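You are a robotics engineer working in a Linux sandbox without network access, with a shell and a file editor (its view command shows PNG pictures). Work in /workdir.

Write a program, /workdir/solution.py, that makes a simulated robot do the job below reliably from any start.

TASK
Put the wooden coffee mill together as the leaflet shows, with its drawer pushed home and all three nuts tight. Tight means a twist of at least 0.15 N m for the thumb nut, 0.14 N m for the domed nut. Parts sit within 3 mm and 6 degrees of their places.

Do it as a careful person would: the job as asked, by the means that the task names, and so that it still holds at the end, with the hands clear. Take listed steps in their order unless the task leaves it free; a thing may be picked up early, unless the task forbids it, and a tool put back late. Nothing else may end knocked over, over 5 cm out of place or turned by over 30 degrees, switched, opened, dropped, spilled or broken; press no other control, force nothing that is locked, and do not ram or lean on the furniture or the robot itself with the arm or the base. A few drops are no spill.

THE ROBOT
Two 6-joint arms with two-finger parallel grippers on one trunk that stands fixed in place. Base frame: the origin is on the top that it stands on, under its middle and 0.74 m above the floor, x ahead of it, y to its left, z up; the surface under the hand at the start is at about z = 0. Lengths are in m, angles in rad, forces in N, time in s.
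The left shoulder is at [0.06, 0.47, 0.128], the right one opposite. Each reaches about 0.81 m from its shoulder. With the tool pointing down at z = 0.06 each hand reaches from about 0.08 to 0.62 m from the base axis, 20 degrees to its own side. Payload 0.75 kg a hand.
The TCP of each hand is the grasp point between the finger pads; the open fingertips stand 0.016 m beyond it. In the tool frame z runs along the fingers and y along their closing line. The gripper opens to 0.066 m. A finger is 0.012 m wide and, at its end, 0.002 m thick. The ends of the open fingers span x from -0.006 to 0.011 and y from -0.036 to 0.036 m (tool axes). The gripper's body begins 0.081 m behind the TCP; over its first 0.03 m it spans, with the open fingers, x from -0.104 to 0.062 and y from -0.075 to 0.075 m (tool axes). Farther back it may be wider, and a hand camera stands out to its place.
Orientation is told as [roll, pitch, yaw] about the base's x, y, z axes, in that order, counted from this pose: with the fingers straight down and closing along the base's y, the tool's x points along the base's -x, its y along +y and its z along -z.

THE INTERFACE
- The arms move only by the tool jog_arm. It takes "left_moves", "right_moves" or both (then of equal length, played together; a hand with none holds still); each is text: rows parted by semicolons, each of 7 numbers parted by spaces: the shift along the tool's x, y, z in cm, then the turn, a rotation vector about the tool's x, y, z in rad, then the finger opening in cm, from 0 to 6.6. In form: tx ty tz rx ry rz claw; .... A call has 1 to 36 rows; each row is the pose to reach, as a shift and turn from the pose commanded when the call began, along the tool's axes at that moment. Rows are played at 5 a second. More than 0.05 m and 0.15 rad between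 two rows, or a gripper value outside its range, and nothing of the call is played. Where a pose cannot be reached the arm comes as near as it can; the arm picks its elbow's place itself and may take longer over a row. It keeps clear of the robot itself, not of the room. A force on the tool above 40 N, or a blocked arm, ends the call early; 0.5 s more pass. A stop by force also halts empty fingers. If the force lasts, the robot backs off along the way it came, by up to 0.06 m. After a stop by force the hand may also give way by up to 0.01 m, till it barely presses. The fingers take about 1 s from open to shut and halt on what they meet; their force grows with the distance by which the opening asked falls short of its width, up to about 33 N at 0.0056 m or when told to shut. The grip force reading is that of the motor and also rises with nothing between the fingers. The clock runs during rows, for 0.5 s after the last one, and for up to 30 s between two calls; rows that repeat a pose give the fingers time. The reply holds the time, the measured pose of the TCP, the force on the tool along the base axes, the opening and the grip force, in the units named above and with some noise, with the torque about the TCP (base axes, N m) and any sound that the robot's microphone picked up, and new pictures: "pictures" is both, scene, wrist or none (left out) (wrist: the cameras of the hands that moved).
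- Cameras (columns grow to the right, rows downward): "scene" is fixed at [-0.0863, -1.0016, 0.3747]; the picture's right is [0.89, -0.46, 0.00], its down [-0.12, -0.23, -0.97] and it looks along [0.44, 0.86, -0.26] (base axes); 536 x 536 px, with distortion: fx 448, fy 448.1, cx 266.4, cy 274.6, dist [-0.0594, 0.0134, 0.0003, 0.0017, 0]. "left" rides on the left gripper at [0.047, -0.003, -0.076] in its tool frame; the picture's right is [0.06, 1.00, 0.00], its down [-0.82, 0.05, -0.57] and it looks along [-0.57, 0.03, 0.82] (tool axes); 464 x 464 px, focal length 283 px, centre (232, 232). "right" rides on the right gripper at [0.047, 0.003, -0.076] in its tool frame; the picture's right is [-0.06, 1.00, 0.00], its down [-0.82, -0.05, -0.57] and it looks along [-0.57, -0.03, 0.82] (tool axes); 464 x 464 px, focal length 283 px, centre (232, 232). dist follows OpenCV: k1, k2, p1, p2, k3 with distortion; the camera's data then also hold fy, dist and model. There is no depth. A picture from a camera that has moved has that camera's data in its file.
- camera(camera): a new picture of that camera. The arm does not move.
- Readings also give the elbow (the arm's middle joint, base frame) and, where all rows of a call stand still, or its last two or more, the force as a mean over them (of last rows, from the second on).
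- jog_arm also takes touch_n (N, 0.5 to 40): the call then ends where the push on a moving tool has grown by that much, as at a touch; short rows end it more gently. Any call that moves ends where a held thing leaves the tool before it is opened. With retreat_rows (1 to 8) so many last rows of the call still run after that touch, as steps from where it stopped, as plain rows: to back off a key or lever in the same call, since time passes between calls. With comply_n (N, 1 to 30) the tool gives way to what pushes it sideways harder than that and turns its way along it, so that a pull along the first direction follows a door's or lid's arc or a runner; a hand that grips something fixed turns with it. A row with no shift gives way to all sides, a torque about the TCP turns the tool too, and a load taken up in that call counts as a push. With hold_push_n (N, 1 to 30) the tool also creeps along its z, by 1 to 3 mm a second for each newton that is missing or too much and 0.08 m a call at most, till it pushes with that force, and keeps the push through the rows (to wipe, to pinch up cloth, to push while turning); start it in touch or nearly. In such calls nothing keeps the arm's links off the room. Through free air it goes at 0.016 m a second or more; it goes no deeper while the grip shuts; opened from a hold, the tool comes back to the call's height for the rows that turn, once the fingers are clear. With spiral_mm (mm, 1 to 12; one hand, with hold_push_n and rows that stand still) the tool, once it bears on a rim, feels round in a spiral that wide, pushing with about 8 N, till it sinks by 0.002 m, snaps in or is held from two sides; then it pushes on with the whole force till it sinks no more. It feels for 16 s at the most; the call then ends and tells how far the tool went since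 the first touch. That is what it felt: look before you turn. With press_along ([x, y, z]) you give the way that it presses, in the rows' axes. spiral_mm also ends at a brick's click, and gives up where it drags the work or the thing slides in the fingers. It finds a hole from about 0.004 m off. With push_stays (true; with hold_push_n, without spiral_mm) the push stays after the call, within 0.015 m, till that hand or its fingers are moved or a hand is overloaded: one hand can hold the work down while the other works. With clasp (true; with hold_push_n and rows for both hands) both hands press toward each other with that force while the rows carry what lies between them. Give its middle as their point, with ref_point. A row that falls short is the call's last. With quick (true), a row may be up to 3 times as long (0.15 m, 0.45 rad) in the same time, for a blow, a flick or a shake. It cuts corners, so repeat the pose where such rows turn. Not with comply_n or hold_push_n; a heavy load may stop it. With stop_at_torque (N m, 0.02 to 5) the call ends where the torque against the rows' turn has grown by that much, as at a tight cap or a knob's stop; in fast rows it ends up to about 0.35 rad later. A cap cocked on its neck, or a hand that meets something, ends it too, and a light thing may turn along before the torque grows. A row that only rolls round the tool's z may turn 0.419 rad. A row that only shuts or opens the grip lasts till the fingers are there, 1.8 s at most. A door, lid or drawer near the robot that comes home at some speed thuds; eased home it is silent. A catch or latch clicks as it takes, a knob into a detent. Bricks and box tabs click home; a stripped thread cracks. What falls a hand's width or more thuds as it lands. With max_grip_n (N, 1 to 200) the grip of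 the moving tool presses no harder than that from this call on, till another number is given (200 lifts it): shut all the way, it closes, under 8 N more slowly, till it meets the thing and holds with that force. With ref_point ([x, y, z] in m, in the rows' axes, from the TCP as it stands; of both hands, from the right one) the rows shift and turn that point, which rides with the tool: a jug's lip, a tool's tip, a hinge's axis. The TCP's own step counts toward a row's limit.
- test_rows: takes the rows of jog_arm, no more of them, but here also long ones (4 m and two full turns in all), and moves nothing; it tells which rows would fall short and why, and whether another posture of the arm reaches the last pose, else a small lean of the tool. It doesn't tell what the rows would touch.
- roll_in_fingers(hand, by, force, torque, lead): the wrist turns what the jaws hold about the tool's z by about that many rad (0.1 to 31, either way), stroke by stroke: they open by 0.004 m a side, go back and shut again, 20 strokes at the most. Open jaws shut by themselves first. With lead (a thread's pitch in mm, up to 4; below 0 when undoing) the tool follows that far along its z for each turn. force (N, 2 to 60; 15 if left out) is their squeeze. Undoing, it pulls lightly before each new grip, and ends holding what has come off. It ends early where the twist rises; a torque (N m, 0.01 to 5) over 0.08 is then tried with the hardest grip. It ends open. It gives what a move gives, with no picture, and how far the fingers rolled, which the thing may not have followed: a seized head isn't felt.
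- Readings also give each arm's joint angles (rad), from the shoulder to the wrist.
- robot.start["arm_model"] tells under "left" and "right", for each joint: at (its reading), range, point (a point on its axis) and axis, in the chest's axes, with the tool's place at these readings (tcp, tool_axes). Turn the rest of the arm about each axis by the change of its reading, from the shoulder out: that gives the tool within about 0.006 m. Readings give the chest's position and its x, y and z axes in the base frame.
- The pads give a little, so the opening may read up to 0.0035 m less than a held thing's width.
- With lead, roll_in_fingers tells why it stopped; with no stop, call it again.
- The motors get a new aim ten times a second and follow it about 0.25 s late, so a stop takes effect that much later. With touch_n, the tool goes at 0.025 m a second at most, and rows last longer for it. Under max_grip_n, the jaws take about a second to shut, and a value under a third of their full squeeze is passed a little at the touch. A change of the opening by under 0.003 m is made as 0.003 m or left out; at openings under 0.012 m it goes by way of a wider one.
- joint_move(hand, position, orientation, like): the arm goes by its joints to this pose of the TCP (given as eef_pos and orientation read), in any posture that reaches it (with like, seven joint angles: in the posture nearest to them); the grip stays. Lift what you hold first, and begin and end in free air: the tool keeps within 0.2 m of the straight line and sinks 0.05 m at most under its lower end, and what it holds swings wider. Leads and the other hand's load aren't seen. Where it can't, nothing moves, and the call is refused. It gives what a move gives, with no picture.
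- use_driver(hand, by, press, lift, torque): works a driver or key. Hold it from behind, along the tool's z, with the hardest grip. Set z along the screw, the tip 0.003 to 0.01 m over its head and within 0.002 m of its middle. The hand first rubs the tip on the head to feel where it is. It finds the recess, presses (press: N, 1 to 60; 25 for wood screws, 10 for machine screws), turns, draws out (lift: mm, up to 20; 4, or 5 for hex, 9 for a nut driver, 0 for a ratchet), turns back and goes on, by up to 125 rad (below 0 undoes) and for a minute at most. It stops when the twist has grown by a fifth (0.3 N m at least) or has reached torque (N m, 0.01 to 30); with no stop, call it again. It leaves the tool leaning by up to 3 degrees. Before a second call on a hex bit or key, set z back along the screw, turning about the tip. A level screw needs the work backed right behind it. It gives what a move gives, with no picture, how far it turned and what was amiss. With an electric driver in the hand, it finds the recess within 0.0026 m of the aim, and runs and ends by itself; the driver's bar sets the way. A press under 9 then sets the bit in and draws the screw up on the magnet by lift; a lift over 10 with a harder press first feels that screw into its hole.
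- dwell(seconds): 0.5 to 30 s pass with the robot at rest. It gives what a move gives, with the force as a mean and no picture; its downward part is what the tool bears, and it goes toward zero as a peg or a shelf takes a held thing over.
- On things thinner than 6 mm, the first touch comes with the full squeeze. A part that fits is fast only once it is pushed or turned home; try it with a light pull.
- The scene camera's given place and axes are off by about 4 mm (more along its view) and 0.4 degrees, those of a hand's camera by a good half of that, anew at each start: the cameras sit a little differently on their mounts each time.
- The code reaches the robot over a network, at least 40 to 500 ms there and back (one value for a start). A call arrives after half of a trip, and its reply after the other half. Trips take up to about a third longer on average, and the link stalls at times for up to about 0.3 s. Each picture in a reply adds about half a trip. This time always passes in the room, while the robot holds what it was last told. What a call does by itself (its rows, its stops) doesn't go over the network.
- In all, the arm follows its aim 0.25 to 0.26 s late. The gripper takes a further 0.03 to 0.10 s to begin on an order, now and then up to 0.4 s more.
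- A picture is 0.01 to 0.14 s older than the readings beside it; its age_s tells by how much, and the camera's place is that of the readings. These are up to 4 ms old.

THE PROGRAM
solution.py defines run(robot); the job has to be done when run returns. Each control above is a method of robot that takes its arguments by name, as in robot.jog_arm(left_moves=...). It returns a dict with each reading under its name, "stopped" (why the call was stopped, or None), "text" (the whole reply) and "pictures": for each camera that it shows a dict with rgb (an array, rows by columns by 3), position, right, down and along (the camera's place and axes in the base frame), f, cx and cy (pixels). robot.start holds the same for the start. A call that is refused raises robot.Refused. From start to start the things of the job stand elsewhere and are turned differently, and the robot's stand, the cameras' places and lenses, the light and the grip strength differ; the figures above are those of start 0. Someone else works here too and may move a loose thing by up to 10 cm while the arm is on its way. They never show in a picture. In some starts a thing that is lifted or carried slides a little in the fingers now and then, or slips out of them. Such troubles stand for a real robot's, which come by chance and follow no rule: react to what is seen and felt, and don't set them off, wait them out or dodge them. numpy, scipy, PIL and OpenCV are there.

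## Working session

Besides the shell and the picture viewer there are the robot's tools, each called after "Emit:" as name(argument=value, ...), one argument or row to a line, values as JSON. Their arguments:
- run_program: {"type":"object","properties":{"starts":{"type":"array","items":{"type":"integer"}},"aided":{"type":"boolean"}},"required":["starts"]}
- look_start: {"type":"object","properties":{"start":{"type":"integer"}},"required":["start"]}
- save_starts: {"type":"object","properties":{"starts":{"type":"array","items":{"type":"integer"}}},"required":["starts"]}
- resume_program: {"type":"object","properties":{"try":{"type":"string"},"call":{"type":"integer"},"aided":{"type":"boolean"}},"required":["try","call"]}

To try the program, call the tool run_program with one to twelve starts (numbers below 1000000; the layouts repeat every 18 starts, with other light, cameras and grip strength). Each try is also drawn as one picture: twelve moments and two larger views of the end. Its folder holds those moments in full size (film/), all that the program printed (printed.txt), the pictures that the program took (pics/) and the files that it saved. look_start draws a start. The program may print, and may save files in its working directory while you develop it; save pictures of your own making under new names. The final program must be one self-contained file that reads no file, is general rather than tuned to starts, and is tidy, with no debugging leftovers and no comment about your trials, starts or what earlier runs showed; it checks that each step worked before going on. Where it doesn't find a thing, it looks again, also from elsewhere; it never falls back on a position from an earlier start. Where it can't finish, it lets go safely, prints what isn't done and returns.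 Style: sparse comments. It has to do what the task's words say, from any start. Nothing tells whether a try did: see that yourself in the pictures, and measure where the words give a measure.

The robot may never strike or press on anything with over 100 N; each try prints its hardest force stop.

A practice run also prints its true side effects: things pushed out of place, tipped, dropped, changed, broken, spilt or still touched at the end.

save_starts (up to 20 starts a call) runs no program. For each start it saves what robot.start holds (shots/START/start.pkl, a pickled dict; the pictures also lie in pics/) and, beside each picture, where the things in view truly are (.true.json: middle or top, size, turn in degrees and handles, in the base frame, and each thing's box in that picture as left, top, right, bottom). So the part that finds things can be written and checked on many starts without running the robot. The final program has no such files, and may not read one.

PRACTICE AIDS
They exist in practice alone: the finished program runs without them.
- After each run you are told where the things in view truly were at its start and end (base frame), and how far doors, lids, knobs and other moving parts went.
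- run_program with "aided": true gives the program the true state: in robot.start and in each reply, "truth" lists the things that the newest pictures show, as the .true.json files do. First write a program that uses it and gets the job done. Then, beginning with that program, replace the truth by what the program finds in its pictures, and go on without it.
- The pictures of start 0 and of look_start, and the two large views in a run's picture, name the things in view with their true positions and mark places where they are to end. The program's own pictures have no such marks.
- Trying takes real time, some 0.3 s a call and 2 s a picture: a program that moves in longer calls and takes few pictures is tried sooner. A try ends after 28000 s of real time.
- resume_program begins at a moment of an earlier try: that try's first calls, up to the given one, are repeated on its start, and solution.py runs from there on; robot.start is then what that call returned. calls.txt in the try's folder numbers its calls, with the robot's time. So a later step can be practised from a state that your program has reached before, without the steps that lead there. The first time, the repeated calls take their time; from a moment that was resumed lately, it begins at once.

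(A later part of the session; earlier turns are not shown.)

Emit:
run_program(
  starts=[120,121,122,123,124,125,126,127,128,129,130,131],
  aided=true,
)

```text
start 120: the program ran to its end; ended at 1530 s after 659 calls; force stops 0; side effects: none; picture: runs/044_start120/film.png
truly, at the start (base frame, m): mill box middle [0.227, -0.046, 0.077], turned -72.0 degrees; grounds drawer middle [0.273, 0.272, 0.031], turned -90.0 degrees; burr ring middle [0.389, 0.287, 0.027], turned -90.0 degrees; burr shaft middle [0.374, 0.187, 0.075], turned -90.0 degrees; brass hopper middle [0.244, 0.137, 0.027], turned -90.0 degrees; shaft bridge middle [0.415, -0.332, 0.026], turned -90.0 degrees; notched collar middle [0.295, -0.421, 0.015], turned -90.0 degrees; mill crank middle [0.337, -0.325, 0.04], turned -90.0 degrees; domed nut middle [0.235, -0.371, 0.02], turned -90.0 degrees; thumb nut middle [0.245, -0.251, 0.016], turned -90.0 degrees; thumb nut middle [0.245, -0.311, 0.016], turned -90.0 degrees; mill fittings board middle [0.325, -0.332, 0.011], turned -90.0 degrees; box mill leaflet middle [0.604, -0.401, 0.133], turned -98.0 degrees; mill parts board middle [0.314, 0.207, 0.012], turned -90.0 degrees
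truly, at the end (base frame, m): mill box middle [0.27, -0.084, 0.077], turned -80.0 degrees; grounds drawer middle [0.25, -0.086, 0.031], turned -80.0 degrees; burr ring middle [0.271, -0.084, 0.092], turned -140.0 degrees; burr shaft middle [0.271, -0.084, 0.117], turned -175.0 degrees; brass hopper middle [0.272, -0.084, 0.116], turned -123.0 degrees; shaft bridge middle [0.271, -0.084, 0.138], turned -79.0 degrees; notched collar middle [0.271, -0.085, 0.154], turned -83.0 degrees; mill crank middle [0.28, -0.127, 0.178], turned -79.0 degrees; domed nut middle [0.271, -0.085, 0.178], turned 168.0 degrees; thumb nut middle [0.28, -0.133, 0.147], turned -52.0 degrees; thumb nut middle [0.262, -0.034, 0.147], turned -38.0 degrees; mill fittings board middle [0.325, -0.332, 0.011], turned -90.0 degrees; mill parts board middle [0.314, 0.207, 0.012], turned -90.0 degrees; box mill leaflet middle [0.604, -0.401, 0.133], turned -98.0 degrees

start 121: the program ran to its end; ended at 1606 s after 734 calls; force stops 0; side effects: none; picture: runs/044_start121/film.png
truly, at the start (base frame, m): mill box middle [0.243, -0.061, 0.077], turned -63.0 degrees; grounds drawer middle [0.279, 0.27, 0.031], turned -90.0 degrees; burr ring middle [0.395, 0.285, 0.027], turned -90.0 degrees; burr shaft middle [0.38, 0.185, 0.075], turned -90.0 degrees; brass hopper middle [0.249, 0.135, 0.027], turned -90.0 degrees; shaft bridge middle [0.415, -0.33, 0.026], turned -90.0 degrees; notched collar middle [0.295, -0.42, 0.015], turned -90.0 degrees; mill crank middle [0.337, -0.324, 0.04], turned -90.0 degrees; domed nut middle [0.235, -0.37, 0.02], turned -90.0 degrees; thumb nut middle [0.245, -0.25, 0.016], turned -90.0 degrees; thumb nut middle [0.245, -0.31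, 0.016], turned -90.0 degrees; mill fittings board middle [0.325, -0.33, 0.011], turned -90.0 degrees; box mill leaflet middle [0.612, -0.407, 0.133], turned -93.0 degrees; mill parts board middle [0.32, 0.205, 0.012], turned -90.0 degrees
truly, at the end (base frame, m): mill box middle [0.274, -0.046, 0.077], turned -69.0 degrees; grounds drawer middle [0.255, -0.052, 0.031], turned -69.0 degrees; burr ring middle [0.275, -0.046, 0.092], turned -134.0 degrees; burr shaft middle [0.275, -0.046, 0.117], turned -169.0 degrees; brass hopper middle [0.276, -0.046, 0.116], turned -127.0 degrees; shaft bridge middle [0.275, -0.046, 0.138], turned -70.0 degrees; notched collar middle [0.276, -0.047, 0.154], turned -76.0 degrees; mill crank middle [0.291, -0.088, 0.177], turned -69.0 degrees; domed nut middle [0.276, -0.047, 0.179], turned -175.0 degrees; thumb nut middle [0.257, 0.001, 0.147], turned -72.0 degrees; thumb nut middle [0.293, -0.092, 0.147], turned -86.0 degrees; mill fittings board middle [0.325, -0.33, 0.011], turned -90.0 degrees; mill parts board middle [0.32, 0.205, 0.012], turned -90.0 degrees; box mill leaflet middle [0.612, -0.407, 0.133], turned -93.0 degrees

start 122: the program ran to its end; ended at 1538 s after 737 calls; force stops 0; side effects: none; picture: runs/044_start122/film.png
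truly, at the start (base frame, m): mill box middle [0.231, -0.081, 0.077], turned -92.0 degrees; grounds drawer middle [0.271, 0.313, 0.031], turned -95.0 degrees; burr ring middle [0.388, 0.319, 0.027], turned -95.0 degrees; burr shaft middle [0.365, 0.221, 0.075], turned -95.0 degrees; brass hopper middle [0.232, 0.181, 0.027], turned -95.0 degrees; shaft bridge middle [0.415, -0.33, 0.026], turned -90.0 degrees; notched collar middle [0.295, -0.42, 0.015], turned -90.0 degrees; mill crank middle [0.337, -0.324, 0.04], turned -90.0 degrees; domed nut middle [0.235, -0.37, 0.02], turned -90.0 degrees; thumb nut middle [0.245, -0.25, 0.016], turned -90.0 degrees; thumb nut middle [0.245, -0.31, 0.016], turned -90.0 degrees; mill fittings board middle [0.325, -0.33, 0.011], turned -90.0 degrees; box mill leaflet middle [0.607, -0.392, 0.133], turned -98.0 degrees; mill parts board middle [0.307, 0.245, 0.012], turned -95.0 degrees
truly, at the end (base frame, m): mill box middle [0.251, -0.085, 0.077], turned -99.0 degrees; grounds drawer middle [0.231, -0.083, 0.031], turned -99.0 degrees; burr ring middle [0.252, -0.086, 0.092], turned -150.0 degrees; burr shaft middle [0.252, -0.086, 0.117], turned -109.0 degrees; brass hopper middle [0.252, -0.086, 0.116], turned -132.0 degrees; shaft bridge middle [0.252, -0.086, 0.138], turned -99.0 degrees; notched collar middle [0.252, -0.087, 0.154], turned -16.0 degrees; mill crank middle [0.245, -0.13, 0.177], turned -100.0 degrees; domed nut middle [0.252, -0.087, 0.178], turned -167.0 degrees; thumb nut middle [0.26, -0.036, 0.147], turned -56.0 degrees; thumb nut middle [0.244, -0.135, 0.147], turned -56.0 degrees; mill fittings board middle [0.325, -0.33, 0.011], turned -90.0 degrees; mill parts board middle [0.307, 0.245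, 0.012], turned -95.0 degrees; box mill leaflet middle [0.607, -0.392, 0.133], turned -98.0 degrees

start 123: the program ran to its end; ended at 1428 s after 638 calls; force stops 0; side effects: none; picture: runs/044_start123/film.png
truly, at the start (base frame, m): mill box middle [0.242, -0.041, 0.077], turned -110.0 degrees; grounds drawer middle [0.277, 0.272, 0.031], turned -95.0 degrees; burr ring middle [0.393, 0.276, 0.027], turned -95.0 degrees; burr shaft middle [0.369, 0.178, 0.075], turned -95.0 degrees; brass hopper middle [0.235, 0.14, 0.027], turned -95.0 degrees; shaft bridge middle [0.417, -0.341, 0.026], turned -82.0 degrees; notched collar middle [0.311, -0.447, 0.015], turned -82.0 degrees; mill crank middle [0.339, -0.346, 0.04], turned -82.0 degrees; domed nut middle [0.245, -0.406, 0.02], turned -82.0 degrees; thumb nut middle [0.238, -0.286, 0.016], turned -82.0 degrees; thumb nut middle [0.246, -0.345, 0.016], turned -82.0 degrees; mill fittings board middle [0.328, -0.354, 0.011], turned -82.0 degrees; mill parts board middle [0.311, 0.203, 0.012], turned -95.0 degrees; box mill leaflet middle [0.608, -0.405, 0.133], turned -96.0 degrees
truly, at the end (base frame, m): mill box middle [0.25, -0.058, 0.077], turned -112.0 degrees; grounds drawer middle [0.232, -0.05, 0.031], turned -112.0 degrees; burr ring middle [0.251, -0.059, 0.092], turned -132.0 degrees; burr shaft middle [0.25, -0.059, 0.117], turned -121.0 degrees; brass hopper middle [0.251, -0.06, 0.116], turned -141.0 degrees; shaft bridge middle [0.25, -0.059, 0.138], turned -112.0 degrees; notched collar middle [0.25, -0.06, 0.154], turned -37.0 degrees; mill crank middle [0.234, -0.101, 0.177], turned -112.0 degrees; domed nut middle [0.25, -0.06, 0.179], turned -162.0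 degrees; thumb nut middle [0.27, -0.012, 0.147], turned -78.0 degrees; thumb nut middle [0.232, -0.105, 0.147], turned -48.0 degrees; mill fittings board middle [0.328, -0.354, 0.011], turned -82.0 degrees; mill parts board middle [0.311, 0.203, 0.012], turned -95.0 degrees; box mill leaflet middle [0.608, -0.405, 0.133], turned -96.0 degrees

start 124: the program ran to its end; ended at 1341 s after 608 calls; force stops 0; side effects: none; picture: runs/044_start124/film.png
truly, at the start (base frame, m): mill box middle [0.259, -0.036, 0.077], turned -116.0 degrees; grounds drawer middle [0.276, 0.31, 0.031], turned -89.0 degrees; burr ring middle [0.392, 0.328, 0.027], turned -89.0 degrees; burr shaft middle [0.379, 0.228, 0.075], turned -89.0 degrees; brass hopper middle [0.25, 0.175, 0.027], turned -89.0 degrees; shaft bridge middle [0.416, -0.307, 0.026], turned -97.0 degrees; notched collar middle [0.286, -0.382, 0.015], turned -97.0 degrees; mill crank middle [0.339, -0.291, 0.04], turned -97.0 degrees; domed nut middle [0.232, -0.325, 0.02], turned -97.0 degrees; thumb nut middle [0.257, -0.207, 0.016], turned -97.0 degrees; thumb nut middle [0.25, -0.267, 0.016], turned -97.0 degrees; mill fittings board middle [0.327, -0.296, 0.011], turned -97.0 degrees; mill parts board middle [0.319, 0.246, 0.012], turned -89.0 degrees; box mill leaflet middle [0.64, -0.384, 0.133], turned -90.0 degrees
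truly, at the end (base frame, m): mill box middle [0.263, -0.052, 0.077], turned -118.0 degrees; grounds drawer middle [0.246, -0.042, 0.031], turned -118.0 degrees; burr ring middle [0.264, -0.053, 0.092], turned -131.0 degrees; burr shaft middle [0.264, -0.054, 0.117], turned -126.0 degrees; brass hopper middle [0.265, -0.053, 0.116], turned -131.0 degrees; shaft bridge middle [0.265, -0.053, 0.138], turned -118.0 degrees; notched collar middle [0.264, -0.054, 0.154], turned -33.0 degrees; mill crank middle [0.245, -0.093, 0.178], turned -116.0 degrees; domed nut middle [0.264, -0.054, 0.178], turned 156.0 degrees; thumb nut middle [0.241, -0.097, 0.147], turned -106.0 degrees; thumb nut middle [0.288, -0.008, 0.147], turned -85.0 degrees; mill fittings board middle [0.327, -0.296, 0.011], turned -97.0 degrees; mill parts board middle [0.318, 0.246, 0.012], turned -89.0 degrees; box mill leaflet middle [0.64, -0.384, 0.133], turned -90.0 degrees

start 125: the program ran to its end; ended at 1232 s after 579 calls; force stops 0; side effects: none; picture: runs/044_start125/film.png
truly, at the start (base frame, m): mill box middle [0.231, -0.08, 0.077], turned -91.0 degrees; grounds drawer middle [0.272, 0.285, 0.031], turned -105.0 degrees; burr ring middle [0.388, 0.27, 0.027], turned -105.0 degrees; burr shaft middle [0.348, 0.177, 0.075], turned -105.0 degrees; brass hopper middle [0.209, 0.162, 0.027], turned -105.0 degrees; shaft bridge middle [0.417, -0.328, 0.026], turned -80.0 degrees; notched collar middle [0.314, -0.437, 0.015], turned -80.0 degrees; mill crank middle [0.339, -0.335, 0.04], turned -80.0 degrees; domed nut middle [0.247, -0.398, 0.02], turned -80.0 degrees; thumb nut middle [0.236, -0.278, 0.016], turned -80.0 degrees; thumb nut middle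 [0.246, -0.337, 0.016], turned -80.0 degrees; mill fittings board middle [0.329, -0.344, 0.011], turned -80.0 degrees; mill parts board middle [0.295, 0.212, 0.012], turned -105.0 degrees; box mill leaflet middle [0.618, -0.416, 0.133], turned -91.0 degrees
truly, at the end (base frame, m): mill box middle [0.245, -0.078, 0.077], turned -92.0 degrees; grounds drawer middle [0.225, -0.078, 0.031], turned -92.0 degrees; burr ring middle [0.247, -0.078, 0.092], turned -153.0 degrees; burr shaft middle [0.246, -0.078, 0.117], turned -101.0 degrees; brass hopper middle [0.247, -0.078, 0.116], turned -119.0 degrees; shaft bridge middle [0.247, -0.078, 0.138], turned -93.0 degrees; notched collar middle [0.247, -0.078, 0.154], turned -18.0 degrees; mill crank middle [0.246, -0.122, 0.178], turned -91.0 degrees; domed nut middle [0.247, -0.079, 0.178], turned -177.0 degrees; thumb nut middle [0.244, -0.128, 0.147], turned -42.0 degrees; thumb nut middle [0.248, -0.028, 0.147], turned -27.0 degrees; mill fittings board middle [0.329, -0.344, 0.011], turned -80.0 degrees; mill parts board middle [0.295, 0.212, 0.012], turned -105.0 degrees; box mill leaflet middle [0.618, -0.416, 0.133], turned -91.0 degrees
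truly, parts that move: pink cake box right front ear turns from 90 (shut) to 0 (open) degrees: -0 at the start, -0 to -0 on the way, -0 at the end; pink cake box left inner wall turns from 90 (shut) to 0 (open) degrees: 0 at the start, 0 to 0 on the way, 0 at the end; pink cake box left front ear turns from 90 (shut) to 0 (open) degrees: -0 at the start, -0 to -0 on the way, -0 at the end; pink cake box front wall turns from 90 (shut) to 0 (open) degrees: 0 at the start, 0 to 0 on the way, 0 at the end; pink cake box right outer wall turns from 90 (shut) to 0 (open) degrees: 0 at the start, 0 to 0 on the way, 0 at the end

start 126: the program ran to its end; ended at 1471 s after 622 calls; force stops 0; side effects: none; picture: runs/044_start126/film.png
truly, at the start (base frame, m): mill box middle [0.219, -0.058, 0.077], turned -106.0 degrees; grounds drawer middle [0.283, 0.267, 0.031], turned -92.0 degrees; burr ring middle [0.399, 0.278, 0.027], turned -92.0 degrees; burr shaft middle [0.38, 0.178, 0.075], turned -92.0 degrees; brass hopper middle [0.248, 0.134, 0.027], turned -92.0 degrees; shaft bridge middle [0.415, -0.33, 0.026], turned -90.0 degrees; notched collar middle [0.295, -0.42, 0.015], turned -90.0 degrees; mill crank middle [0.337, -0.324, 0.04], turned -90.0 degrees; domed nut middle [0.235, -0.37, 0.02], turned -90.0 degrees; thumb nut middle [0.245, -0.25, 0.016], turned -90.0 degrees; thumb nut middle [0.245, -0.31, 0.016], turned -90.0 degrees; mill fittings board middle [0.325, -0.33, 0.011], turned -90.0 degrees; mill parts board middle [0.321, 0.201, 0.012], turned -92.0 degrees; box mill leaflet middle [0.622, -0.385, 0.133], turned -91.0 degrees
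truly, at the end (base frame, m): mill box middle [0.234, -0.061, 0.077], turned -129.0 degrees; grounds drawer middle [0.219, -0.048, 0.031], turned -129.0 degrees; burr ring middle [0.236, -0.062, 0.092], turned -149.0 degrees; burr shaft middle [0.235, -0.063, 0.117], turned -139.0 degrees; brass hopper middle [0.236, -0.062, 0.116], turned -140.0 degrees; shaft bridge middle [0.235, -0.062, 0.138], turned -129.0 degrees; notched collar middle [0.235, -0.063, 0.154], turned -46.0 degrees; mill crank middle [0.207, -0.097, 0.177], turned -129.0 degrees; domed nut middle [0.234, -0.063, 0.179], turned 168.0 degrees; thumb nut middle [0.267, -0.023, 0.147], turned -134.0 degrees; thumb nut middle [0.204, -0.101, 0.147], turned -87.0 degrees; mill fittings board middle [0.325, -0.33, 0.011], turned -90.0 degrees; mill parts board middle [0.321, 0.201, 0.012], turned -92.0 degrees; box mill leaflet middle [0.622, -0.385, 0.133], turned -91.0 degrees
truly, parts that move: pink cake box left front ear turns from 90 (shut) to 0 (open) degrees: -0 at the start, -0 to -0 on the way, -0 at the end; pink cake box front wall turns from 90 (shut) to 0 (open) degrees: 0 at the start, 0 to 0 on the way, 0 at the end; pink cake box left outer wall turns from 90 (shut) to 0 (open) degrees: 0 at the start, 0 to 0 on the way, 0 at the end; pink cake box right front ear turns from 90 (shut) to 0 (open) degrees: -0 at the start, -0 to -0 on the way, -0 at the end; pink cake box right inner wall turns from 90 (shut) to 0 (open) degrees: 0 at the start, 0 to 0 on the way, 0 at the end

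start 127: the program ran to its end; ended at 1271 s after 590 calls; force stops 0; side effects: none; picture: runs/044_start127/film.png
truly, at the start (base frame, m): mill box middle [0.231, -0.03, 0.077], turned -102.0 degrees; grounds drawer middle [0.279, 0.267, 0.031], turned -89.0 degrees; burr ring middle [0.395, 0.285, 0.027], turned -89.0 degrees; burr shaft middle [0.382, 0.184, 0.075], turned -89.0 degrees; brass hopper middle [0.253, 0.132, 0.027], turned -89.0 degrees; shaft bridge middle [0.417, -0.333, 0.026], turned -89.0 degrees; notched collar middle [0.298, -0.424, 0.015], turned -89.0 degrees; mill crank middle [0.339, -0.327, 0.04], turned -89.0 degrees; domed nut middle [0.237, -0.375, 0.02], turned -89.0 degrees; thumb nut middle [0.246, -0.255, 0.016], turned -89.0 degrees; thumb nut middle [0.246, -0.315, 0.016], turned -89.0 degrees; mill fittings board middle [0.327, -0.334, 0.011], turned -89.0 degrees; box mill leaflet middle [0.578, -0.438, 0.133], turned -92.0 degrees; mill parts board middle [0.321, 0.203, 0.012], turned -89.0 degrees
truly, at the end (base frame, m): mill box middle [0.245, -0.055, 0.077], turned -116.0 degrees; grounds drawer middle [0.227, -0.046, 0.031], turned -116.0 degrees; burr ring middle [0.246, -0.056, 0.092], turned -130.0 degrees; burr shaft middle [0.245, -0.057, 0.117], turned -125.0 degrees; brass hopper middle [0.247, -0.056, 0.116], turned -145.0 degrees; shaft bridge middle [0.246, -0.057, 0.138], turned -116.0 degrees; notched collar middle [0.245, -0.058, 0.154], turned -32.0 degrees; mill crank middle [0.227, -0.097, 0.177], turned -115.0 degrees; domed nut middle [0.245, -0.058, 0.179], turned 153.0 degrees; thumb nut middle [0.268, -0.011, 0.147], turned -89.0 degrees; thumb nut middle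 [0.224, -0.101, 0.147], turned -76.0 degrees; mill fittings board middle [0.327, -0.334, 0.011], turned -89.0 degrees; mill parts board middle [0.321, 0.203, 0.012], turned -89.0 degrees; box mill leaflet middle [0.578, -0.438, 0.133], turned -92.0 degrees

start 128: the program ran to its end; ended at 607 s after 216 calls; force stops 0; side effects: none; picture: runs/044_start128/film.png
truly, at the start (base frame, m): mill box middle [0.267, 0.027, 0.077], turned -93.0 degrees; grounds drawer middle [0.275, 0.358, 0.031], turned -97.0 degrees; burr ring middle [0.392, 0.359, 0.027], turned -97.0 degrees; burr shaft middle [0.365, 0.261, 0.075], turned -97.0 degrees; brass hopper middle [0.23, 0.228, 0.027], turned -97.0 degrees; shaft bridge middle [0.417, -0.299, 0.026], turned -87.0 degrees; notched collar middle [0.302, -0.395, 0.015], turned -87.0 degrees; mill crank middle [0.339, -0.296, 0.04], turned -87.0 degrees; domed nut middle [0.239, -0.348, 0.02], turned -87.0 degrees; thumb nut middle [0.243, -0.228, 0.016], turned -87.0 degrees; thumb nut middle [0.246, -0.288, 0.016], turned -87.0 degrees; mill fittings board middle [0.327, -0.304, 0.011], turned -87.0 degrees; mill parts board middle [0.308, 0.288, 0.012], turned -97.0 degrees; box mill leaflet middle [0.617, -0.387, 0.133], turned -88.0 degrees
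truly, at the end (base frame, m): mill box middle [0.266, -0.055, 0.077], turned -92.0 degrees; grounds drawer middle [0.246, -0.056, 0.031], turned -92.0 degrees; burr ring middle [0.256, 0.353, 0.034], turned -120.0 degrees; burr shaft middle [0.365, 0.261, 0.075], turned -97.0 degrees; brass hopper middle [0.23, 0.228, 0.027], turned -97.0 degrees; shaft bridge middle [0.417, -0.299, 0.026], turned -87.0 degrees; notched collar middle [0.302, -0.395, 0.015], turned -87.0 degrees; mill crank middle [0.339, -0.296, 0.04], turned -87.0 degrees; domed nut middle [0.239, -0.348, 0.02], turned -87.0 degrees; thumb nut middle [0.243, -0.228, 0.016], turned -87.0 degrees; thumb nut middle [0.246, -0.288, 0.016], turned -87.0 degrees; mill parts board middle [0.308, 0.288, 0.012], turned -97.0 degrees; mill fittings board middle [0.327, -0.304, 0.011], turned -87.0 degrees; box mill leaflet middle [0.617, -0.387, 0.133], turned -88.0 degrees

start 129: the program ran to its end; ended at 1496 s after 690 calls; force stops 0; side effects: none; picture: runs/044_start129/film.png
truly, at the start (base frame, m): mill box middle [0.233, -0.046, 0.077], turned -118.0 degrees; grounds drawer middle [0.274, 0.339, 0.031], turned -88.0 degrees; burr ring middle [0.389, 0.358, 0.027], turned -88.0 degrees; burr shaft middle [0.378, 0.258, 0.075], turned -88.0 degrees; brass hopper middle [0.25, 0.203, 0.027], turned -88.0 degrees; shaft bridge middle [0.415, -0.28, 0.026], turned -90.0 degrees; notched collar middle [0.295, -0.37, 0.015], turned -90.0 degrees; mill crank middle [0.337, -0.274, 0.04], turned -90.0 degrees; domed nut middle [0.235, -0.32, 0.02], turned -90.0 degrees; thumb nut middle [0.245, -0.2, 0.016], turned -90.0 degrees; thumb nut middle [0.245, -0.26, 0.016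], turned -90.0 degrees; mill fittings board middle [0.325, -0.28, 0.011], turned -90.0 degrees; box mill leaflet middle [0.601, -0.395, 0.133], turned -90.0 degrees
truly, at the end (base frame, m): mill box middle [0.23, -0.049, 0.077], turned -133.0 degrees; grounds drawer middle [0.216, -0.035, 0.031], turned -133.0 degrees; burr ring middle [0.231, -0.051, 0.092], turned -162.0 degrees; burr shaft middle [0.23, -0.051, 0.117], turned -143.0 degrees; brass hopper middle [0.232, -0.051, 0.116], turned -132.0 degrees; shaft bridge middle [0.231, -0.051, 0.138], turned -133.0 degrees; notched collar middle [0.23, -0.051, 0.154], turned -53.0 degrees; mill crank middle [0.201, -0.083, 0.178], turned -132.0 degrees; domed nut middle [0.23, -0.051, 0.178], turned 115.0 degrees; thumb nut middle [0.265, -0.013, 0.147], turned -122.0 degrees; thumb nut middle [0.197, -0.087, 0.147], turned -92.0 degrees; mill fittings board middle [0.325, -0.28, 0.011], turned -90.0 degrees; mill parts board middle [0.317, 0.275, 0.012], turned -88.0 degrees; box mill leaflet middle [0.601, -0.395, 0.133], turned -90.0 degrees; jar tray middle [0.255, -0.32, -0.185], turned -90.0 degrees
truly, parts that move: pink cake box left inner wall turns from 90 (shut) to 0 (open) degrees: 0 at the start, 0 to 0 on the way, 0 at the end

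start 130: the program ran to its end; ended at 1463 s after 631 calls; force stops 0; side effects: none; picture: runs/044_start130/film.png
truly, at the start (base frame, m): mill box middle [0.227, -0.04, 0.077], turned -83.0 degrees; grounds drawer middle [0.275, 0.27, 0.031], turned -85.0 degrees; burr ring middle [0.389, 0.296, 0.027], turned -85.0 degrees; burr shaft middle [0.383, 0.195, 0.075], turned -85.0 degrees; brass hopper middle [0.259, 0.133, 0.027], turned -85.0 degrees; shaft bridge middle [0.415, -0.33, 0.026], turned -90.0 degrees; notched collar middle [0.295, -0.42, 0.015], turned -90.0 degrees; mill crank middle [0.337, -0.324, 0.04], turned -90.0 degrees; domed nut middle [0.235, -0.37, 0.02], turned -90.0 degrees; thumb nut middle [0.245, -0.25, 0.016], turned -90.0 degrees; thumb nut middle [0.245, -0.31, 0.016], turned -90.0 degrees; mill fittings board middle [0.325, -0.33, 0.011], turned -90.0 degrees; box mill leaflet middle [0.581, -0.419, 0.133], turned -92.0 degrees; mill parts board middle [0.322, 0.209, 0.012], turned -85.0 degrees
truly, at the end (base frame, m): mill box middle [0.238, -0.061, 0.077], turned -96.0 degrees; burr ring middle [0.238, -0.062, 0.092], turned -136.0 degrees; burr shaft middle [0.239, -0.061, 0.117], turned -105.0 degrees; brass hopper middle [0.238, -0.062, 0.116], turned -70.0 degrees; shaft bridge middle [0.239, -0.061, 0.138], turned -96.0 degrees; notched collar middle [0.239, -0.062, 0.154], turned -10.0 degrees; mill crank middle [0.235, -0.105, 0.178], turned -95.0 degrees; domed nut middle [0.239, -0.062, 0.178], turned 159.0 degrees; thumb nut middle [0.244, -0.011, 0.147], turned -54.0 degrees; thumb nut middle [0.233, -0.111, 0.147], turned -52.0 degrees; mill fittings board middle [0.325,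 -0.33, 0.011], turned -90.0 degrees; mill parts board middle [0.319, 0.208, 0.012], turned -85.0 degrees; box mill leaflet middle [0.581, -0.419, 0.133], turned -92.0 degrees

start 131: the program ran to its end; ended at 1544 s after 681 calls; force stops 0; side effects: none; picture: runs/044_start131/film.png
truly, at the start (base frame, m): mill box middle [0.259, -0.094, 0.077], turned -92.0 degrees; grounds drawer middle [0.28, 0.267, 0.031], turned -90.0 degrees; burr ring middle [0.396, 0.282, 0.027], turned -90.0 degrees; burr shaft middle [0.381, 0.182, 0.075], turned -90.0 degrees; brass hopper middle [0.251, 0.132, 0.027], turned -90.0 degrees; shaft bridge middle [0.413, -0.354, 0.026], turned -98.0 degrees; notched collar middle [0.282, -0.427, 0.015], turned -98.0 degrees; mill crank middle [0.336, -0.337, 0.04], turned -98.0 degrees; domed nut middle [0.229, -0.37, 0.02], turned -98.0 degrees; thumb nut middle [0.255, -0.252, 0.016], turned -98.0 degrees; thumb nut middle [0.247, -0.312, 0.016], turned -98.0 degrees; mill fittings board middle [0.324, -0.342, 0.011], turned -98.0 degrees; box mill leaflet middle [0.598, -0.437, 0.133], turned -91.0 degrees; mill parts board middle [0.321, 0.202, 0.012], turned -90.0 degrees
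truly, at the end (base frame, m): mill box middle [0.262, -0.083, 0.077], turned -96.0 degrees; grounds drawer middle [0.242, -0.082, 0.031], turned -96.0 degrees; burr ring middle [0.263, -0.083, 0.092], turned -141.0 degrees; burr shaft middle [0.263, -0.083, 0.117], turned -105.0 degrees; brass hopper middle [0.263, -0.083, 0.116], turned -123.0 degrees; shaft bridge middle [0.263, -0.083, 0.138], turned -96.0 degrees; notched collar middle [0.263, -0.084, 0.154], turned -103.0 degrees; mill crank middle [0.259, -0.127, 0.178], turned -95.0 degrees; domed nut middle [0.263, -0.083, 0.178], turned 171.0 degrees; thumb nut middle [0.268, -0.033, 0.147], turned -61.0 degrees; thumb nut middle [0.258, -0.133, 0.147], turned -61.0 degrees; mill fittings board middle [0.324, -0.342, 0.011], turned -98.0 degrees; mill parts board middle [0.321, 0.202, 0.012], turned -90.0 degrees; box mill leaflet middle [0.598, -0.437, 0.133], turned -91.0 degrees
```

```bash
cd /workdir; ./q 044 | sed 's/; fittings board.*//; s/; parts board.*//'
```

```text
## 044_start120
   off off in out41.8 out0.7 |112 ring s-1.0 |143 shaft s-1.2 |181 hopper s-0.8 |210 bridge s-5.6 |248 thumb |263 thumb s4.6 rd-0.1 .1! .22 .22 .21 .2 .19! |369 thumb settle2 s-1.4 rd-0.1 .1! .22! |458 collar s-2.0 |491 crank s-0.6 |524 domed settle2.5 s0.0 rd-4.8 .1! .22 .22 settle2 .21 .2! crank-158 crank1
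   grip 28.4 END box [0.27, -0.084] -80/0; drawer [ -2 -20 31] 0/0; ring [ 0 1 92] -60/0; shaft [ 0 1 117] -95/1; hopper [ 0 2 116] -43/0; ridge [ 0 1 138] 1/0; collar [ 1 1 154] -3/1; crank [ 44 2 178] 1/1; domed nut [ 1 1 178] 248/1; thumb nut [ 50 1 147] 28/0; thumb nut2 [-51 1 147] 42/0
## 044_start121
   off off in out41.6 out0.4 |114 ring slid s-1.7 |147 shaft s0.2 |180 hopper s-1.0 |207 bridge s-6.8 |241 thumb s5.6 rd-0.1 .1! .22 .22 .21 .2 .19! |359 thumb s1.7 rd0.0 .1! .22 .22 .21 .2! |468 collar s-1.6 |499 crank
[511] jog_arm NOTE stopped in row 9 (right hand): the held thing left the tool
Trouble with the crank: the crank slipped out of the fingers.
   mill crank [96 82 14] -99/73
[523] scan crank [ 0.3332 -0.2372] 0.50 0.50 0.49 0.48 0.46
[529] inspect crank 3 0.34/0.39 528.0 tilt 107 [385. -75. 6.]
[535] inspect crank 3 0.43/0.63 705.0 tilt 72 [ 389. -104. 14.]
   mill crank [96 82 14] -99/73
[535] turn over crank cost 0.49 width 0.026 tilts [72. 0.] leans [32. 40.] [ 0.2984 -0.3156 0.01 ]
[562] inspect crank 3 0.68/0.68 670.0 tilt 0 [ 268. -285. 30.]
   mill crank [220 -95 30] 205/0
   |562 crank |562 crank s0.2 |594 domed s4.6 rd-5.1 .1! .22 .22 .21 .2 .19! crank-164 crank0
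   grip 22.4 END box [0.274, -0.046] -69/0; drawer [ -1 -20 31] 0/0; ring [ 0 1 92] -65/0; shaft [ 0 1 117] -100/1; hopper [ 1 2 116] -58/0; ridge [ 0 1 138] -1/0; collar [ 2 2 154] -7/1; crank [ 45 1 177] 0/1; domed nut [ 2 2 179] -106/1; thumb nut [-50 1 147] -3/0; thumb nut2 [ 50 1 147] -17/0
## 044_start122
   off off in out45.8 out0.1 |115 ring slid s-4.0 |145 shaft s-1.4 |182 hopper slid s-1.2 |212 bridge s-4.5 |248 thumb s-1.0 rd-0.0 .1! .22 .22 .21 .2 .19 .18 .18! |373 thumb |389 thumb s2.0 rd-0.1 .1! .22 .22 .21 .2 .19 .18! |493 collar s-5.4 |524 crank s-3.1 |555 domed s-2.0 rd-5.3 .1! .22 .22 .21 .2 .19 .18 .18 .18 .17 .17! crank-137 crank-1
   grip 22.7 END box [0.251, -0.085] -99/0; drawer [ 1 -20 31] 0/0; ring [ 1 1 92] -51/0; shaft [ 1 1 117] -10/1; hopper [ 1 1 116] -33/0; ridge [ 1 1 138] 0/0; collar [ 2 1 154] 83/1; crank [ 45 1 177] -1/1; domed nut [ 2 1 178] -68/1; thumb nut [-50 1 147] 43/0; thumb nut2 [ 50 1 147] 43/0
## 044_start123
   box0.26
Trouble with the drawer: the box is not where it was.
   grounds drawer [-125 -72 27] -33/4
[103] inspect drawer 3 0.63/0.64 1166.0 tilt 0 [282. 274. 32.]
   grounds drawer [-351 145 31] -17/0
   off off in out44.4 out0.1 |153 ring s-0.7 |181 shaft slid s-0.8 |215 hopper slid s-1.3 |245 bridge s-0.5 |279 thumb |292 thumb s5.0 rd-0.3 .1! .22! |362 thumb |377 thumb s5.1 rd-0.0 .1! .22! |448 collar s-1.8 |479 crank settle2 s-0.4 |516 domed refind0.48 slid s6.2 rd-5.1 .1! .22 .22 .21! crank-127 crank0
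   grip 33.2 END box [0.25, -0.058] -112/0; drawer [ -1 -20 31] 0/0; ring [ 1 1 92] -20/0; shaft [ 1 0 117] -9/1; hopper [ 1 2 116] -29/0; ridge [ 1 0 138] 0/0; collar [ 2 1 154] 75/1; crank [ 46 1 177] 0/1; domed nut [ 2 1 179] -50/1; thumb nut [-50 1 147] 34/0; thumb nut2 [ 50 1 147] 64/0
## 044_start124
   off off in out42.9 out0.1 |114 ring s-0.6 |146 shaft s-1.5 |184 hopper s-1.7 |215 bridge s-0.4 |248 thumb s5.2 rd-0.0 .1! .22! |331 thumb s5.9 rd0.0 .1! .22! |412 collar s-1.8 |444 crank s-0.7 |479 domed s5.6 rd-2.7 .1! .22 .22 .21 .2! crank-119 crank1
   grip 33.0 END box [0.263, -0.052] -118/0; drawer [ -1 -20 31] 0/0; ring [ 0 1 92] -13/0; shaft [ 1 2 117] -8/0; hopper [ 0 2 116] -13/0; ridge [ 0 2 138] 0/0; collar [ 1 2 154] 85/0; crank [ 45 3 178] 2/0; domed nut [ 1 2 178] 274/0; thumb nut [ 50 2 147] 12/0; thumb nut2 [-51 1 147] 33/0
## 044_start125
   off off in out41.6 out0.1 |114 ring s-0.4 |144 shaft settle2 s-0.5 |181 hopper s-0.6 |210 bridge s-0.1 |243 thumb |258 thumb s5.3 rd0.1 .1! .22 .22! |332 thumb |347 thumb s1.6 rd-0.0 .1! .22! |414 collar s-2.2 |446 crank s-0.6 |480 domed s3.7 rd-4.9 .1! .22! crank-147 crank1
   grip 32.7 END box [0.245, -0.078] -92/0; drawer [ 1 -20 31] 0/0; ring [ 0 2 92] -61/0; shaft [ 0 1 117] -9/1; hopper [ 0 2 116] -27/0; ridge [ 0 2 138] -1/0; collar [ 0 2 154] 74/1; crank [ 44 3 178] 1/1; domed nut [ 1 2 178] -85/1; thumb nut [ 50 1 147] 50/0; thumb nut2 [-50 1 147] 65/0
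## 044_start126
   off off load0.53 settle2 in out42.8 out0.3 |114 ring s-0.2 |147 shaft s-1.4 |185 hopper slid settle2.5 s-0.8 |218 bridge settle3 s-0.7 |257 thumb |272 thumb s5.3 settle2 rd-0.9 settle2 .1! .22! |347 thumb |363 thumb settle2.5 s1.3 rd0.0 .1! .22! |438 collar s15.6 w3.1 s-2.0 |471 crank s-0.8 |508 domed |524 domed s4.3 rd-4.9 .1! .22! crank-112 crank-0
   grip 27.1 END box [0.234, -0.061] -129/0; drawer [ -1 -20 31] 0/0; ring [ 0 2 92] -20/0; shaft [ 1 2 117] -10/1; hopper [ 0 2 116] -11/0; ridge [ 0 1 138] 0/0; collar [ 1 2 154] 83/1; crank [ 45 2 177] 0/1; domed nut [ 2 1 179] 297/1; thumb nut [-50 2 147] -5/0; thumb nut2 [ 50 2 147] 42/0
## 044_start127
   off off in out42.9 out0.1 |117 ring s-0.0 |149 shaft s-0.3 |185 hopper s-1.6 |214 bridge s-0.2 |248 thumb |264 thumb s5.1 rd-0.3 .1! .22! |331 thumb s5.4 rd0.0 .1! .22! |416 collar s-1.9 |449 crank s-0.3 |484 domed s3.4 rd-4.8 .1! .22! crank-119 crank1
   grip 32.5 END box [0.245, -0.055] -116/0; drawer [ 0 -20 31] 0/0; ring [ 0 1 92] -14/0; shaft [ 2 1 117] -9/1; hopper [ 0 2 116] -29/0; ridge [ 1 2 138] 0/0; collar [ 3 1 154] 84/1; crank [ 46 2 177] 1/1; domed nut [ 3 1 179] 269/1; thumb nut [-50 1 147] 27/0; thumb nut2 [ 51 1 147] 40/0
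## 044_start128
   off off in out42.7 out0.2 |113 ring
[126] jog_arm NOTE heard: thud|stopped in row 21 (left hand): the held thing left the tool
Trouble with the burr ring: the burr ring slipped out of the fingers.
   burr ring [-185 -74 17] -11/180
[138] scan burr ring [0.3469 0.2009] 0.66 0.42 0.41 0.36 0.35
[144] inspect burr ring 3 0.61/0.61 794.0 tilt 180 [205. 133. 17.]
   burr ring [-185 -74 17] -11/180
[144] turn over burr ring cost 1.88 width 0.04 tilts [180. 75.] leans [60. 45.] [0.2775 0.3512 0.031 ]
[169] inspect burr ring 3 0.65/0.67 791.0 tilt 70 [262. 355. 35.]
   burr ring [-407 -24 34] -28/69
   |169 ring |169 ring
[170] jog_arm NOTE left hand out of reach, approached as far as the arm can: row 19 (row 19: the arm would meet the robot's body; short by 0.003 m and 0.122 rad)
Trouble with the burr ring: the left hand was stopped: out of reach.
   burr ring [-407 -24 34] -28/69
[180] inspect burr ring 3 0.66/0.67 788.0 tilt 70 [263. 355. 35.]
   burr ring [-407 -24 34] -28/69
   |180 ring |180 ring
[181] jog_arm NOTE left hand out of reach, approached as far as the arm can: row 19 (row 19: the arm would meet the robot's body; short by 0.003 m and 0.122 rad)
Trouble with the burr ring: the left hand was stopped: out of reach.
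   burr ring [-407 -24 34] -28/69
[191] inspect burr ring 3 0.65/0.68 791.0 tilt 70 [262. 355. 35.]
   burr ring [-407 -24 34] -28/69
   |191 ring |191 ring
[192] jog_arm NOTE left hand out of reach, approached as far as the arm can: row 19 (row 19: the arm would meet the robot's body; short by 0.003 m and 0.122 rad)
Trouble with the burr ring: the left hand was stopped: out of reach.
   burr ring [-407 -24 34] -28/69
[202] inspect burr ring 3 0.65/0.66 798.0 tilt 70 [263. 355. 35.]
   burr ring [-407 -24 34] -28/69
   |202 ring |202 ring
[203] jog_arm NOTE left hand out of reach, approached as far as the arm can: row 19 (row 19: the arm would meet the robot's body; short by 0.002 m and 0.105 rad)
Trouble with the burr ring: the left hand was stopped: out of reach.
   burr ring [-407 -24 34] -28/69
[213] inspect burr ring 3 0.65/0.67 789.0 tilt 70 [263. 355. 35.]
   burr ring [-407 -24 34] -28/69
   |213 ring |213 ring
[214] jog_arm NOTE left hand out of reach, approached as far as the arm can: row 19 (row 19: the arm would meet the robot's body; short by 0.003 m and 0.122 rad)
Trouble with the burr ring: the left hand was stopped: out of reach.
   burr ring [-407 -24 34] -28/69
Traceback (most recent call last):
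<run_path>.Trouble: the burr ring is not done
   grip 33.2 END box [0.266, -0.055] -92/0; ring [-407 -24 34] -28/69
## 044_start129
   off off in out41.7 out0.1 |113 ring s-0.4 |144 shaft s-0.7 |181 hopper s-0.9 |210 bridge s-6.1 |248 thumb |263 thumb settle2 s5.5 rd-0.3 .1! .22 .22 .21 .2! |358 thumb |371 thumb settle2 s0.1 rd-0.2 .1! .22 .22 .21 .2! |468 collar s-2.0 |503 crank s-1.1 |538 domed slid s4.8 rd-5.0 .1! .22 .22 .21 .2 .19 .18! crank-106 crank1
   grip 24.0 END box [0.23, -0.049] -133/0; drawer [ -1 -20 31] 0/0; ring [ 1 2 92] -29/0; shaft [ 1 1 117] -10/1; hopper [ 0 3 116] 1/0; ridge [ 1 2 138] 0/0; collar [ 1 1 154] 80/1; crank [ 45 2 178] 1/1; domed nut [ 1 1 178] 248/1; thumb nut [-50 1 147] 11/0; thumb nut2 [ 50 2 147] 41/0
## 044_start130
   off off in out42.0 out0.3 |115 ring settle2 s-0.2 |149 shaft s-0.5 |186 hopper slid s-0.4 |216 bridge s-4.4 |252 thumb |267 thumb settle2.5 s5.2 rd-0.1 .1! settle2.5 .22! |346 thumb |360 thumb s0.6 rd-0.0 .1! .22! |434 collar s15.5 w15.4 w3.4 s-3.1 |469 crank s-0.3 |504 domed refind0.49 slid |521 domed s1.2 settle2 rd-5.0 .1! .22 .22 .21! crank-141 crank1
   grip 32.8 END box [0.238, -0.061] -96/0; drawer [ 1 -20 31] 0/0; ring [ 1 0 92] -40/0; shaft [ 0 1 117] -9/0; hopper [ 1 0 116] 26/0; ridge [ 0 1 138] 0/0; collar [ 1 1 154] 86/0; crank [ 44 2 178] 1/0; domed nut [ 1 1 178] 255/0; thumb nut [-50 1 147] 42/0; thumb nut2 [ 50 0 147] 44/0
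## 044_start131
   off off off settle2.5 in out44.2 out-0.1 |145 ring s-1.1 |176 shaft s-1.2 |209 hopper s-0.9 |239 bridge s-6.5 |276 thumb s4.3 rd-0.1 .1! .22 .22 .21 .2! |379 thumb |395 thumb s2.5 rd0.0 .1! .22 .22 .21 .2! |488 collar s-1.7 |519 crank s-1.6 |552 domed s-2.2 rd-4.7 .1! .22 .22 .21 .2! crank-143 crank1
   grip 22.0 END box [0.262, -0.083] -96/0; drawer [ 1 -20 31] 0/0; ring [ 0 1 92] -45/0; shaft [ 0 1 117] -9/0; hopper [ 0 1 116] -27/0; ridge [ 0 1 138] 0/0; collar [ 1 1 154] -7/0; crank [ 44 2 178] 1/0; domed nut [ 0 1 178] 267/0; thumb nut [-50 1 147] 35/0; thumb nut2 [ 50 1 147] 35/0
```

```bash
cd /workdir; ls; ls dev; wc -l dev/*.py; cat b f q o s
```

```text
b
dev
f
o
pics
q
runs
s
shots
solution.py
start0
v
arm.py
arm0.py
arm_v1.py
arm_v2.py
arm_v3.py
base0.py
boxfit.pkl
cell.py
cell_v2.py
cell_v3.py
cell_v4.py
check.py
dbg.py
e1.py
e2.py
e3.py
e4.py
ed.py
f1.py
fin.py
final_040.py
g0.py
g1.py
g2.py
g3.py
g4.py
g5.py
g6.py
geo.py
h1.py
h2.py
h3.py
h4.py
h5.py
h6.py
job.py
job_v1.py
job_v2.py
job_v3.py
job_v4.py
k1.py
k2.py
k3.py
k4.py
k5.py
k6.py
k7.py
kin.py
lay.py
m1.py
m2.py
m3.py
m4.py
m5.py
m6.py
m7.py
m8.py
mont.py
n1.py
n2.py
n3.py
off.py
p1.py
p2.py
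parts.py
parts0.py
parts_v2.py
parts_v3.py
parts_v4.py
r1.py
t1.py
t10.py
t11.py
t2.py
t3.py
t4.py
t5.py
t6.py
t7.py
t8.py
t9.py
tools.py
tools2.py
u1.py
u2.py
u3.py
vis.py
vis_v3.py
w1.py
w2.py
w3.py
w4.py
w5.py
x1.py
   247 dev/arm.py
    46 dev/arm0.py
   193 dev/arm_v1.py
   186 dev/arm_v2.py
   248 dev/arm_v3.py
    35 dev/base0.py
   398 dev/cell.py
   298 dev/cell_v2.py
   298 dev/cell_v3.py
   393 dev/cell_v4.py
     8 dev/check.py
    70 dev/dbg.py
    66 dev/e1.py
    40 dev/e2.py
    71 dev/e3.py
    29 dev/e4.py
     9 dev/ed.py
    13 dev/f1.py
    21 dev/fin.py
  1993 dev/final_040.py
    19 dev/g0.py
     6 dev/g1.py
    12 dev/g2.py
     8 dev/g3.py
    17 dev/g4.py
    19 dev/g5.py
    18 dev/g6.py
    74 dev/geo.py
     3 dev/h1.py
    16 dev/h2.py
     5 dev/h3.py
    14 dev/h4.py
    44 dev/h5.py
    14 dev/h6.py
   679 dev/job.py
   358 dev/job_v1.py
   501 dev/job_v2.py
   529 dev/job_v3.py
   643 dev/job_v4.py
    15 dev/k1.py
    22 dev/k2.py
    12 dev/k3.py
     9 dev/k4.py
    18 dev/k5.py
     8 dev/k6.py
    45 dev/k7.py
    58 dev/kin.py
    16 dev/lay.py
    24 dev/m1.py
    16 dev/m2.py
    12 dev/m3.py
     5 dev/m4.py
     8 dev/m5.py
     3 dev/m6.py
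    22 dev/m7.py
    10 dev/m8.py
    18 dev/mont.py
    18 dev/n1.py
    11 dev/n2.py
    15 dev/n3.py
    10 dev/off.py
    13 dev/p1.py
    22 dev/p2.py
   295 dev/parts.py
    15 dev/parts0.py
   222 dev/parts_v2.py
   223 dev/parts_v3.py
   291 dev/parts_v4.py
    10 dev/r1.py
    15 dev/t1.py
    26 dev/t10.py
    16 dev/t11.py
    17 dev/t2.py
    22 dev/t3.py
     7 dev/t4.py
    35 dev/t5.py
    11 dev/t6.py
    44 dev/t7.py
    21 dev/t8.py
    21 dev/t9.py
    97 dev/tools.py
     9 dev/tools2.py
    12 dev/u1.py
     4 dev/u2.py
    20 dev/u3.py
   286 dev/vis.py
   285 dev/vis_v3.py
     5 dev/w1.py
    19 dev/w2.py
    14 dev/w3.py
     5 dev/w4.py
     5 dev/w5.py
    11 dev/x1.py
 10114 total
#!/bin/bash
# b MAIN [RUN STATE]
cd /workdir; for f in geo vis parts kin arm cell job dbg $1; do cat dev/$f.py; done > solution.py
if [ -n "$2" ]; then python3 - "$2" "$3" <<'P'
import pickle,glob,sys,base64,zlib
f=sorted(glob.glob(f'/workdir/runs/{sys.argv[1]}*/log.pkl'))[-1]; s=pickle.load(open(f,'rb'))['states'][sys.argv[2]]
open('/workdir/solution.py','a').write('RESUME=%r\n'%base64.b64encode(zlib.compress(s)).decode()); print(f,'call',pickle.loads(s)['call'])
P
fi
python3 dev/check.py
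#!/usr/bin/env python3
# builds the final file
import re,subprocess
src=''.join(open(f'/workdir/dev/{f}.py').read() for f in 'geo vis parts kin arm cell job fin'.split())
src=re.sub(r'(?m)^ *(note|tell)\(.*\n','',src)
src=re.sub(r'\n{4,}','\n\n\n',src).rstrip()+'\n'
open('/workdir/solution.py','w').write(src); subprocess.run(['python3','/workdir/dev/check.py'])
#!/usr/bin/env python3
# q RUN: short digest
import glob,sys,re
for f in sorted(glob.glob(f'/workdir/runs/{sys.argv[1]}*/out.txt')):
    print('##',f.split('/')[-2]); row=[]
    L=[re.sub(r' +',' ',re.sub(r' *<\d+ v\d+>','',l.strip())) for l in open(f)]
    def out(s):
        global row
        if row: print('  ',' '.join(row)); row=[]
        if s: print(s[:210])
    for l in L:
        m=re.match(r'\[(\d+)\] (\S+) ?(.*)',l); w=m.group(3).split() if m else []; k=m.group(2) if m else ''
        if l.startswith('TRUTH'):
            if prev=='inspect' or prev=='Trouble': out('   '+re.sub(r'TRUTH |mill box.*?(; |$)','',l))
        elif k=='plan': row.append('|%s %s'%(m.group(1),w[0][:6] if w[0]!='burr' else w[1]))
        elif k=='sunk': row.append('s'+w[1])
        elif k=='wiggle': row.append('w'+w[-1])
        elif k=='closed': F=w[-1]
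        elif k=='run': row.append('rd'+w[-1])
        elif k=='stroke': row.append('%s%s'%(w[0][1:],'!' if w[1]=='True' else ''))
        elif k=='bear': row.append('B')
        elif k=='in': row.append('in')
        elif k=='drawer' and w[0]=='out': row.append('out'+w[1])
        elif k=='crank': row.append('crank'+w[1])
        elif k=='load':
            a,b=map(float,w[0].split('/'))
            if b>a+0.05: row.append('slid')
            if max(a,b)<0.55: row.append('load%.2f'%max(a,b))
        elif k=='seated': 
            sc=float(next(x for x in w if re.match(r'0\.\d\d',x)))
            if sc<0.55: row.append('seated%.2f'%sc)
        elif k=='box':
            if w[0]=='off': row.append('off'+''.join(w[1:]).replace('.',' ')[:0])
            elif float(w[0])<0.55: row.append('box'+w[0])
        elif k=='refind':
            sc=float(next(x for x in w if re.match(r'-?0\.\d\d',x)))
            if sc<0.55: row.append('refind%.2f'%sc)
        elif k in('inspect','scan','turn'): out(l)
        elif k=='settled':
            if float(w[0])>=2: row.append('settle'+w[0])
        elif k in('survey','cal','fingers','key','drawer','find') or 'torque grew' in l or l.startswith(('== STATE','File','^','~','raise','try:','job.','self.','return','arm.')): pass
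        else: out(l)
        prev=k or l.split(' ')[0]
    out('')
    T=[l for l in L if l.startswith('TRUTH')]
    print('   grip',F,'END',re.sub(r'grounds |burr |brass |shaft b|notched |mill |TRUTH ','',T[-1]) if T else '')
#!/bin/bash
for f in /workdir/runs/$1*/out.txt; do echo "## $f"; sed 's/ *<[0-9]* v[0-9]*>//; s/  */ /g' $f | grep -v '^\[[0-9]*\] \(box 0\.[6-9]\|refind.* 0\.[5-9][0-9] \|fingers\)\|== STATE\|^ File\|^ [~^ ]*$' ; done
#!/usr/bin/env python3
# s RUN [scale] items: N = shown overlay (cropped), fN = shown overlay (full), vN = plain view
exec(open('/workdir/dev/tools2.py').read())
d=load(sys.argv[1]); ims=[]; scale=1; cols=4; gain=1
labels=[]
for a in sys.argv[2:]:
    if a[0]=='x': scale=int(a[1:]); continue
    if a[0]=='c': cols=int(a[1:]); continue
    if a[0]=='g': gain=float(a[1:]); continue
    labels.append(a)
    if a[0]=='v':
        a=a[1:].split(':'); im=np.clip(d['views'][int(a[0])]['rgb'][::-1,::-1]*float(gain),0,255).astype(np.uint8)
        if len(a)>1: x0,y0,x1,y1=map(int,a[1].split(',')); im=im[y0:y1,x0:x1]
        ims.append(cv2.resize(im,None,fx=scale,fy=scale,interpolation=cv2.INTER_CUBIC)); continue
    i,items,T,tag=d['shown'][int(a.lstrip('f'))]; v=mk(d,i); v.T=T
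    ims.append(draw(v,[(globals()[n].shape,X) for n,X in items],scale,None if a[0]=='f' else 'auto',gain=gain,pad=15))
sheet(ims,cols=cols,labels=labels)
```

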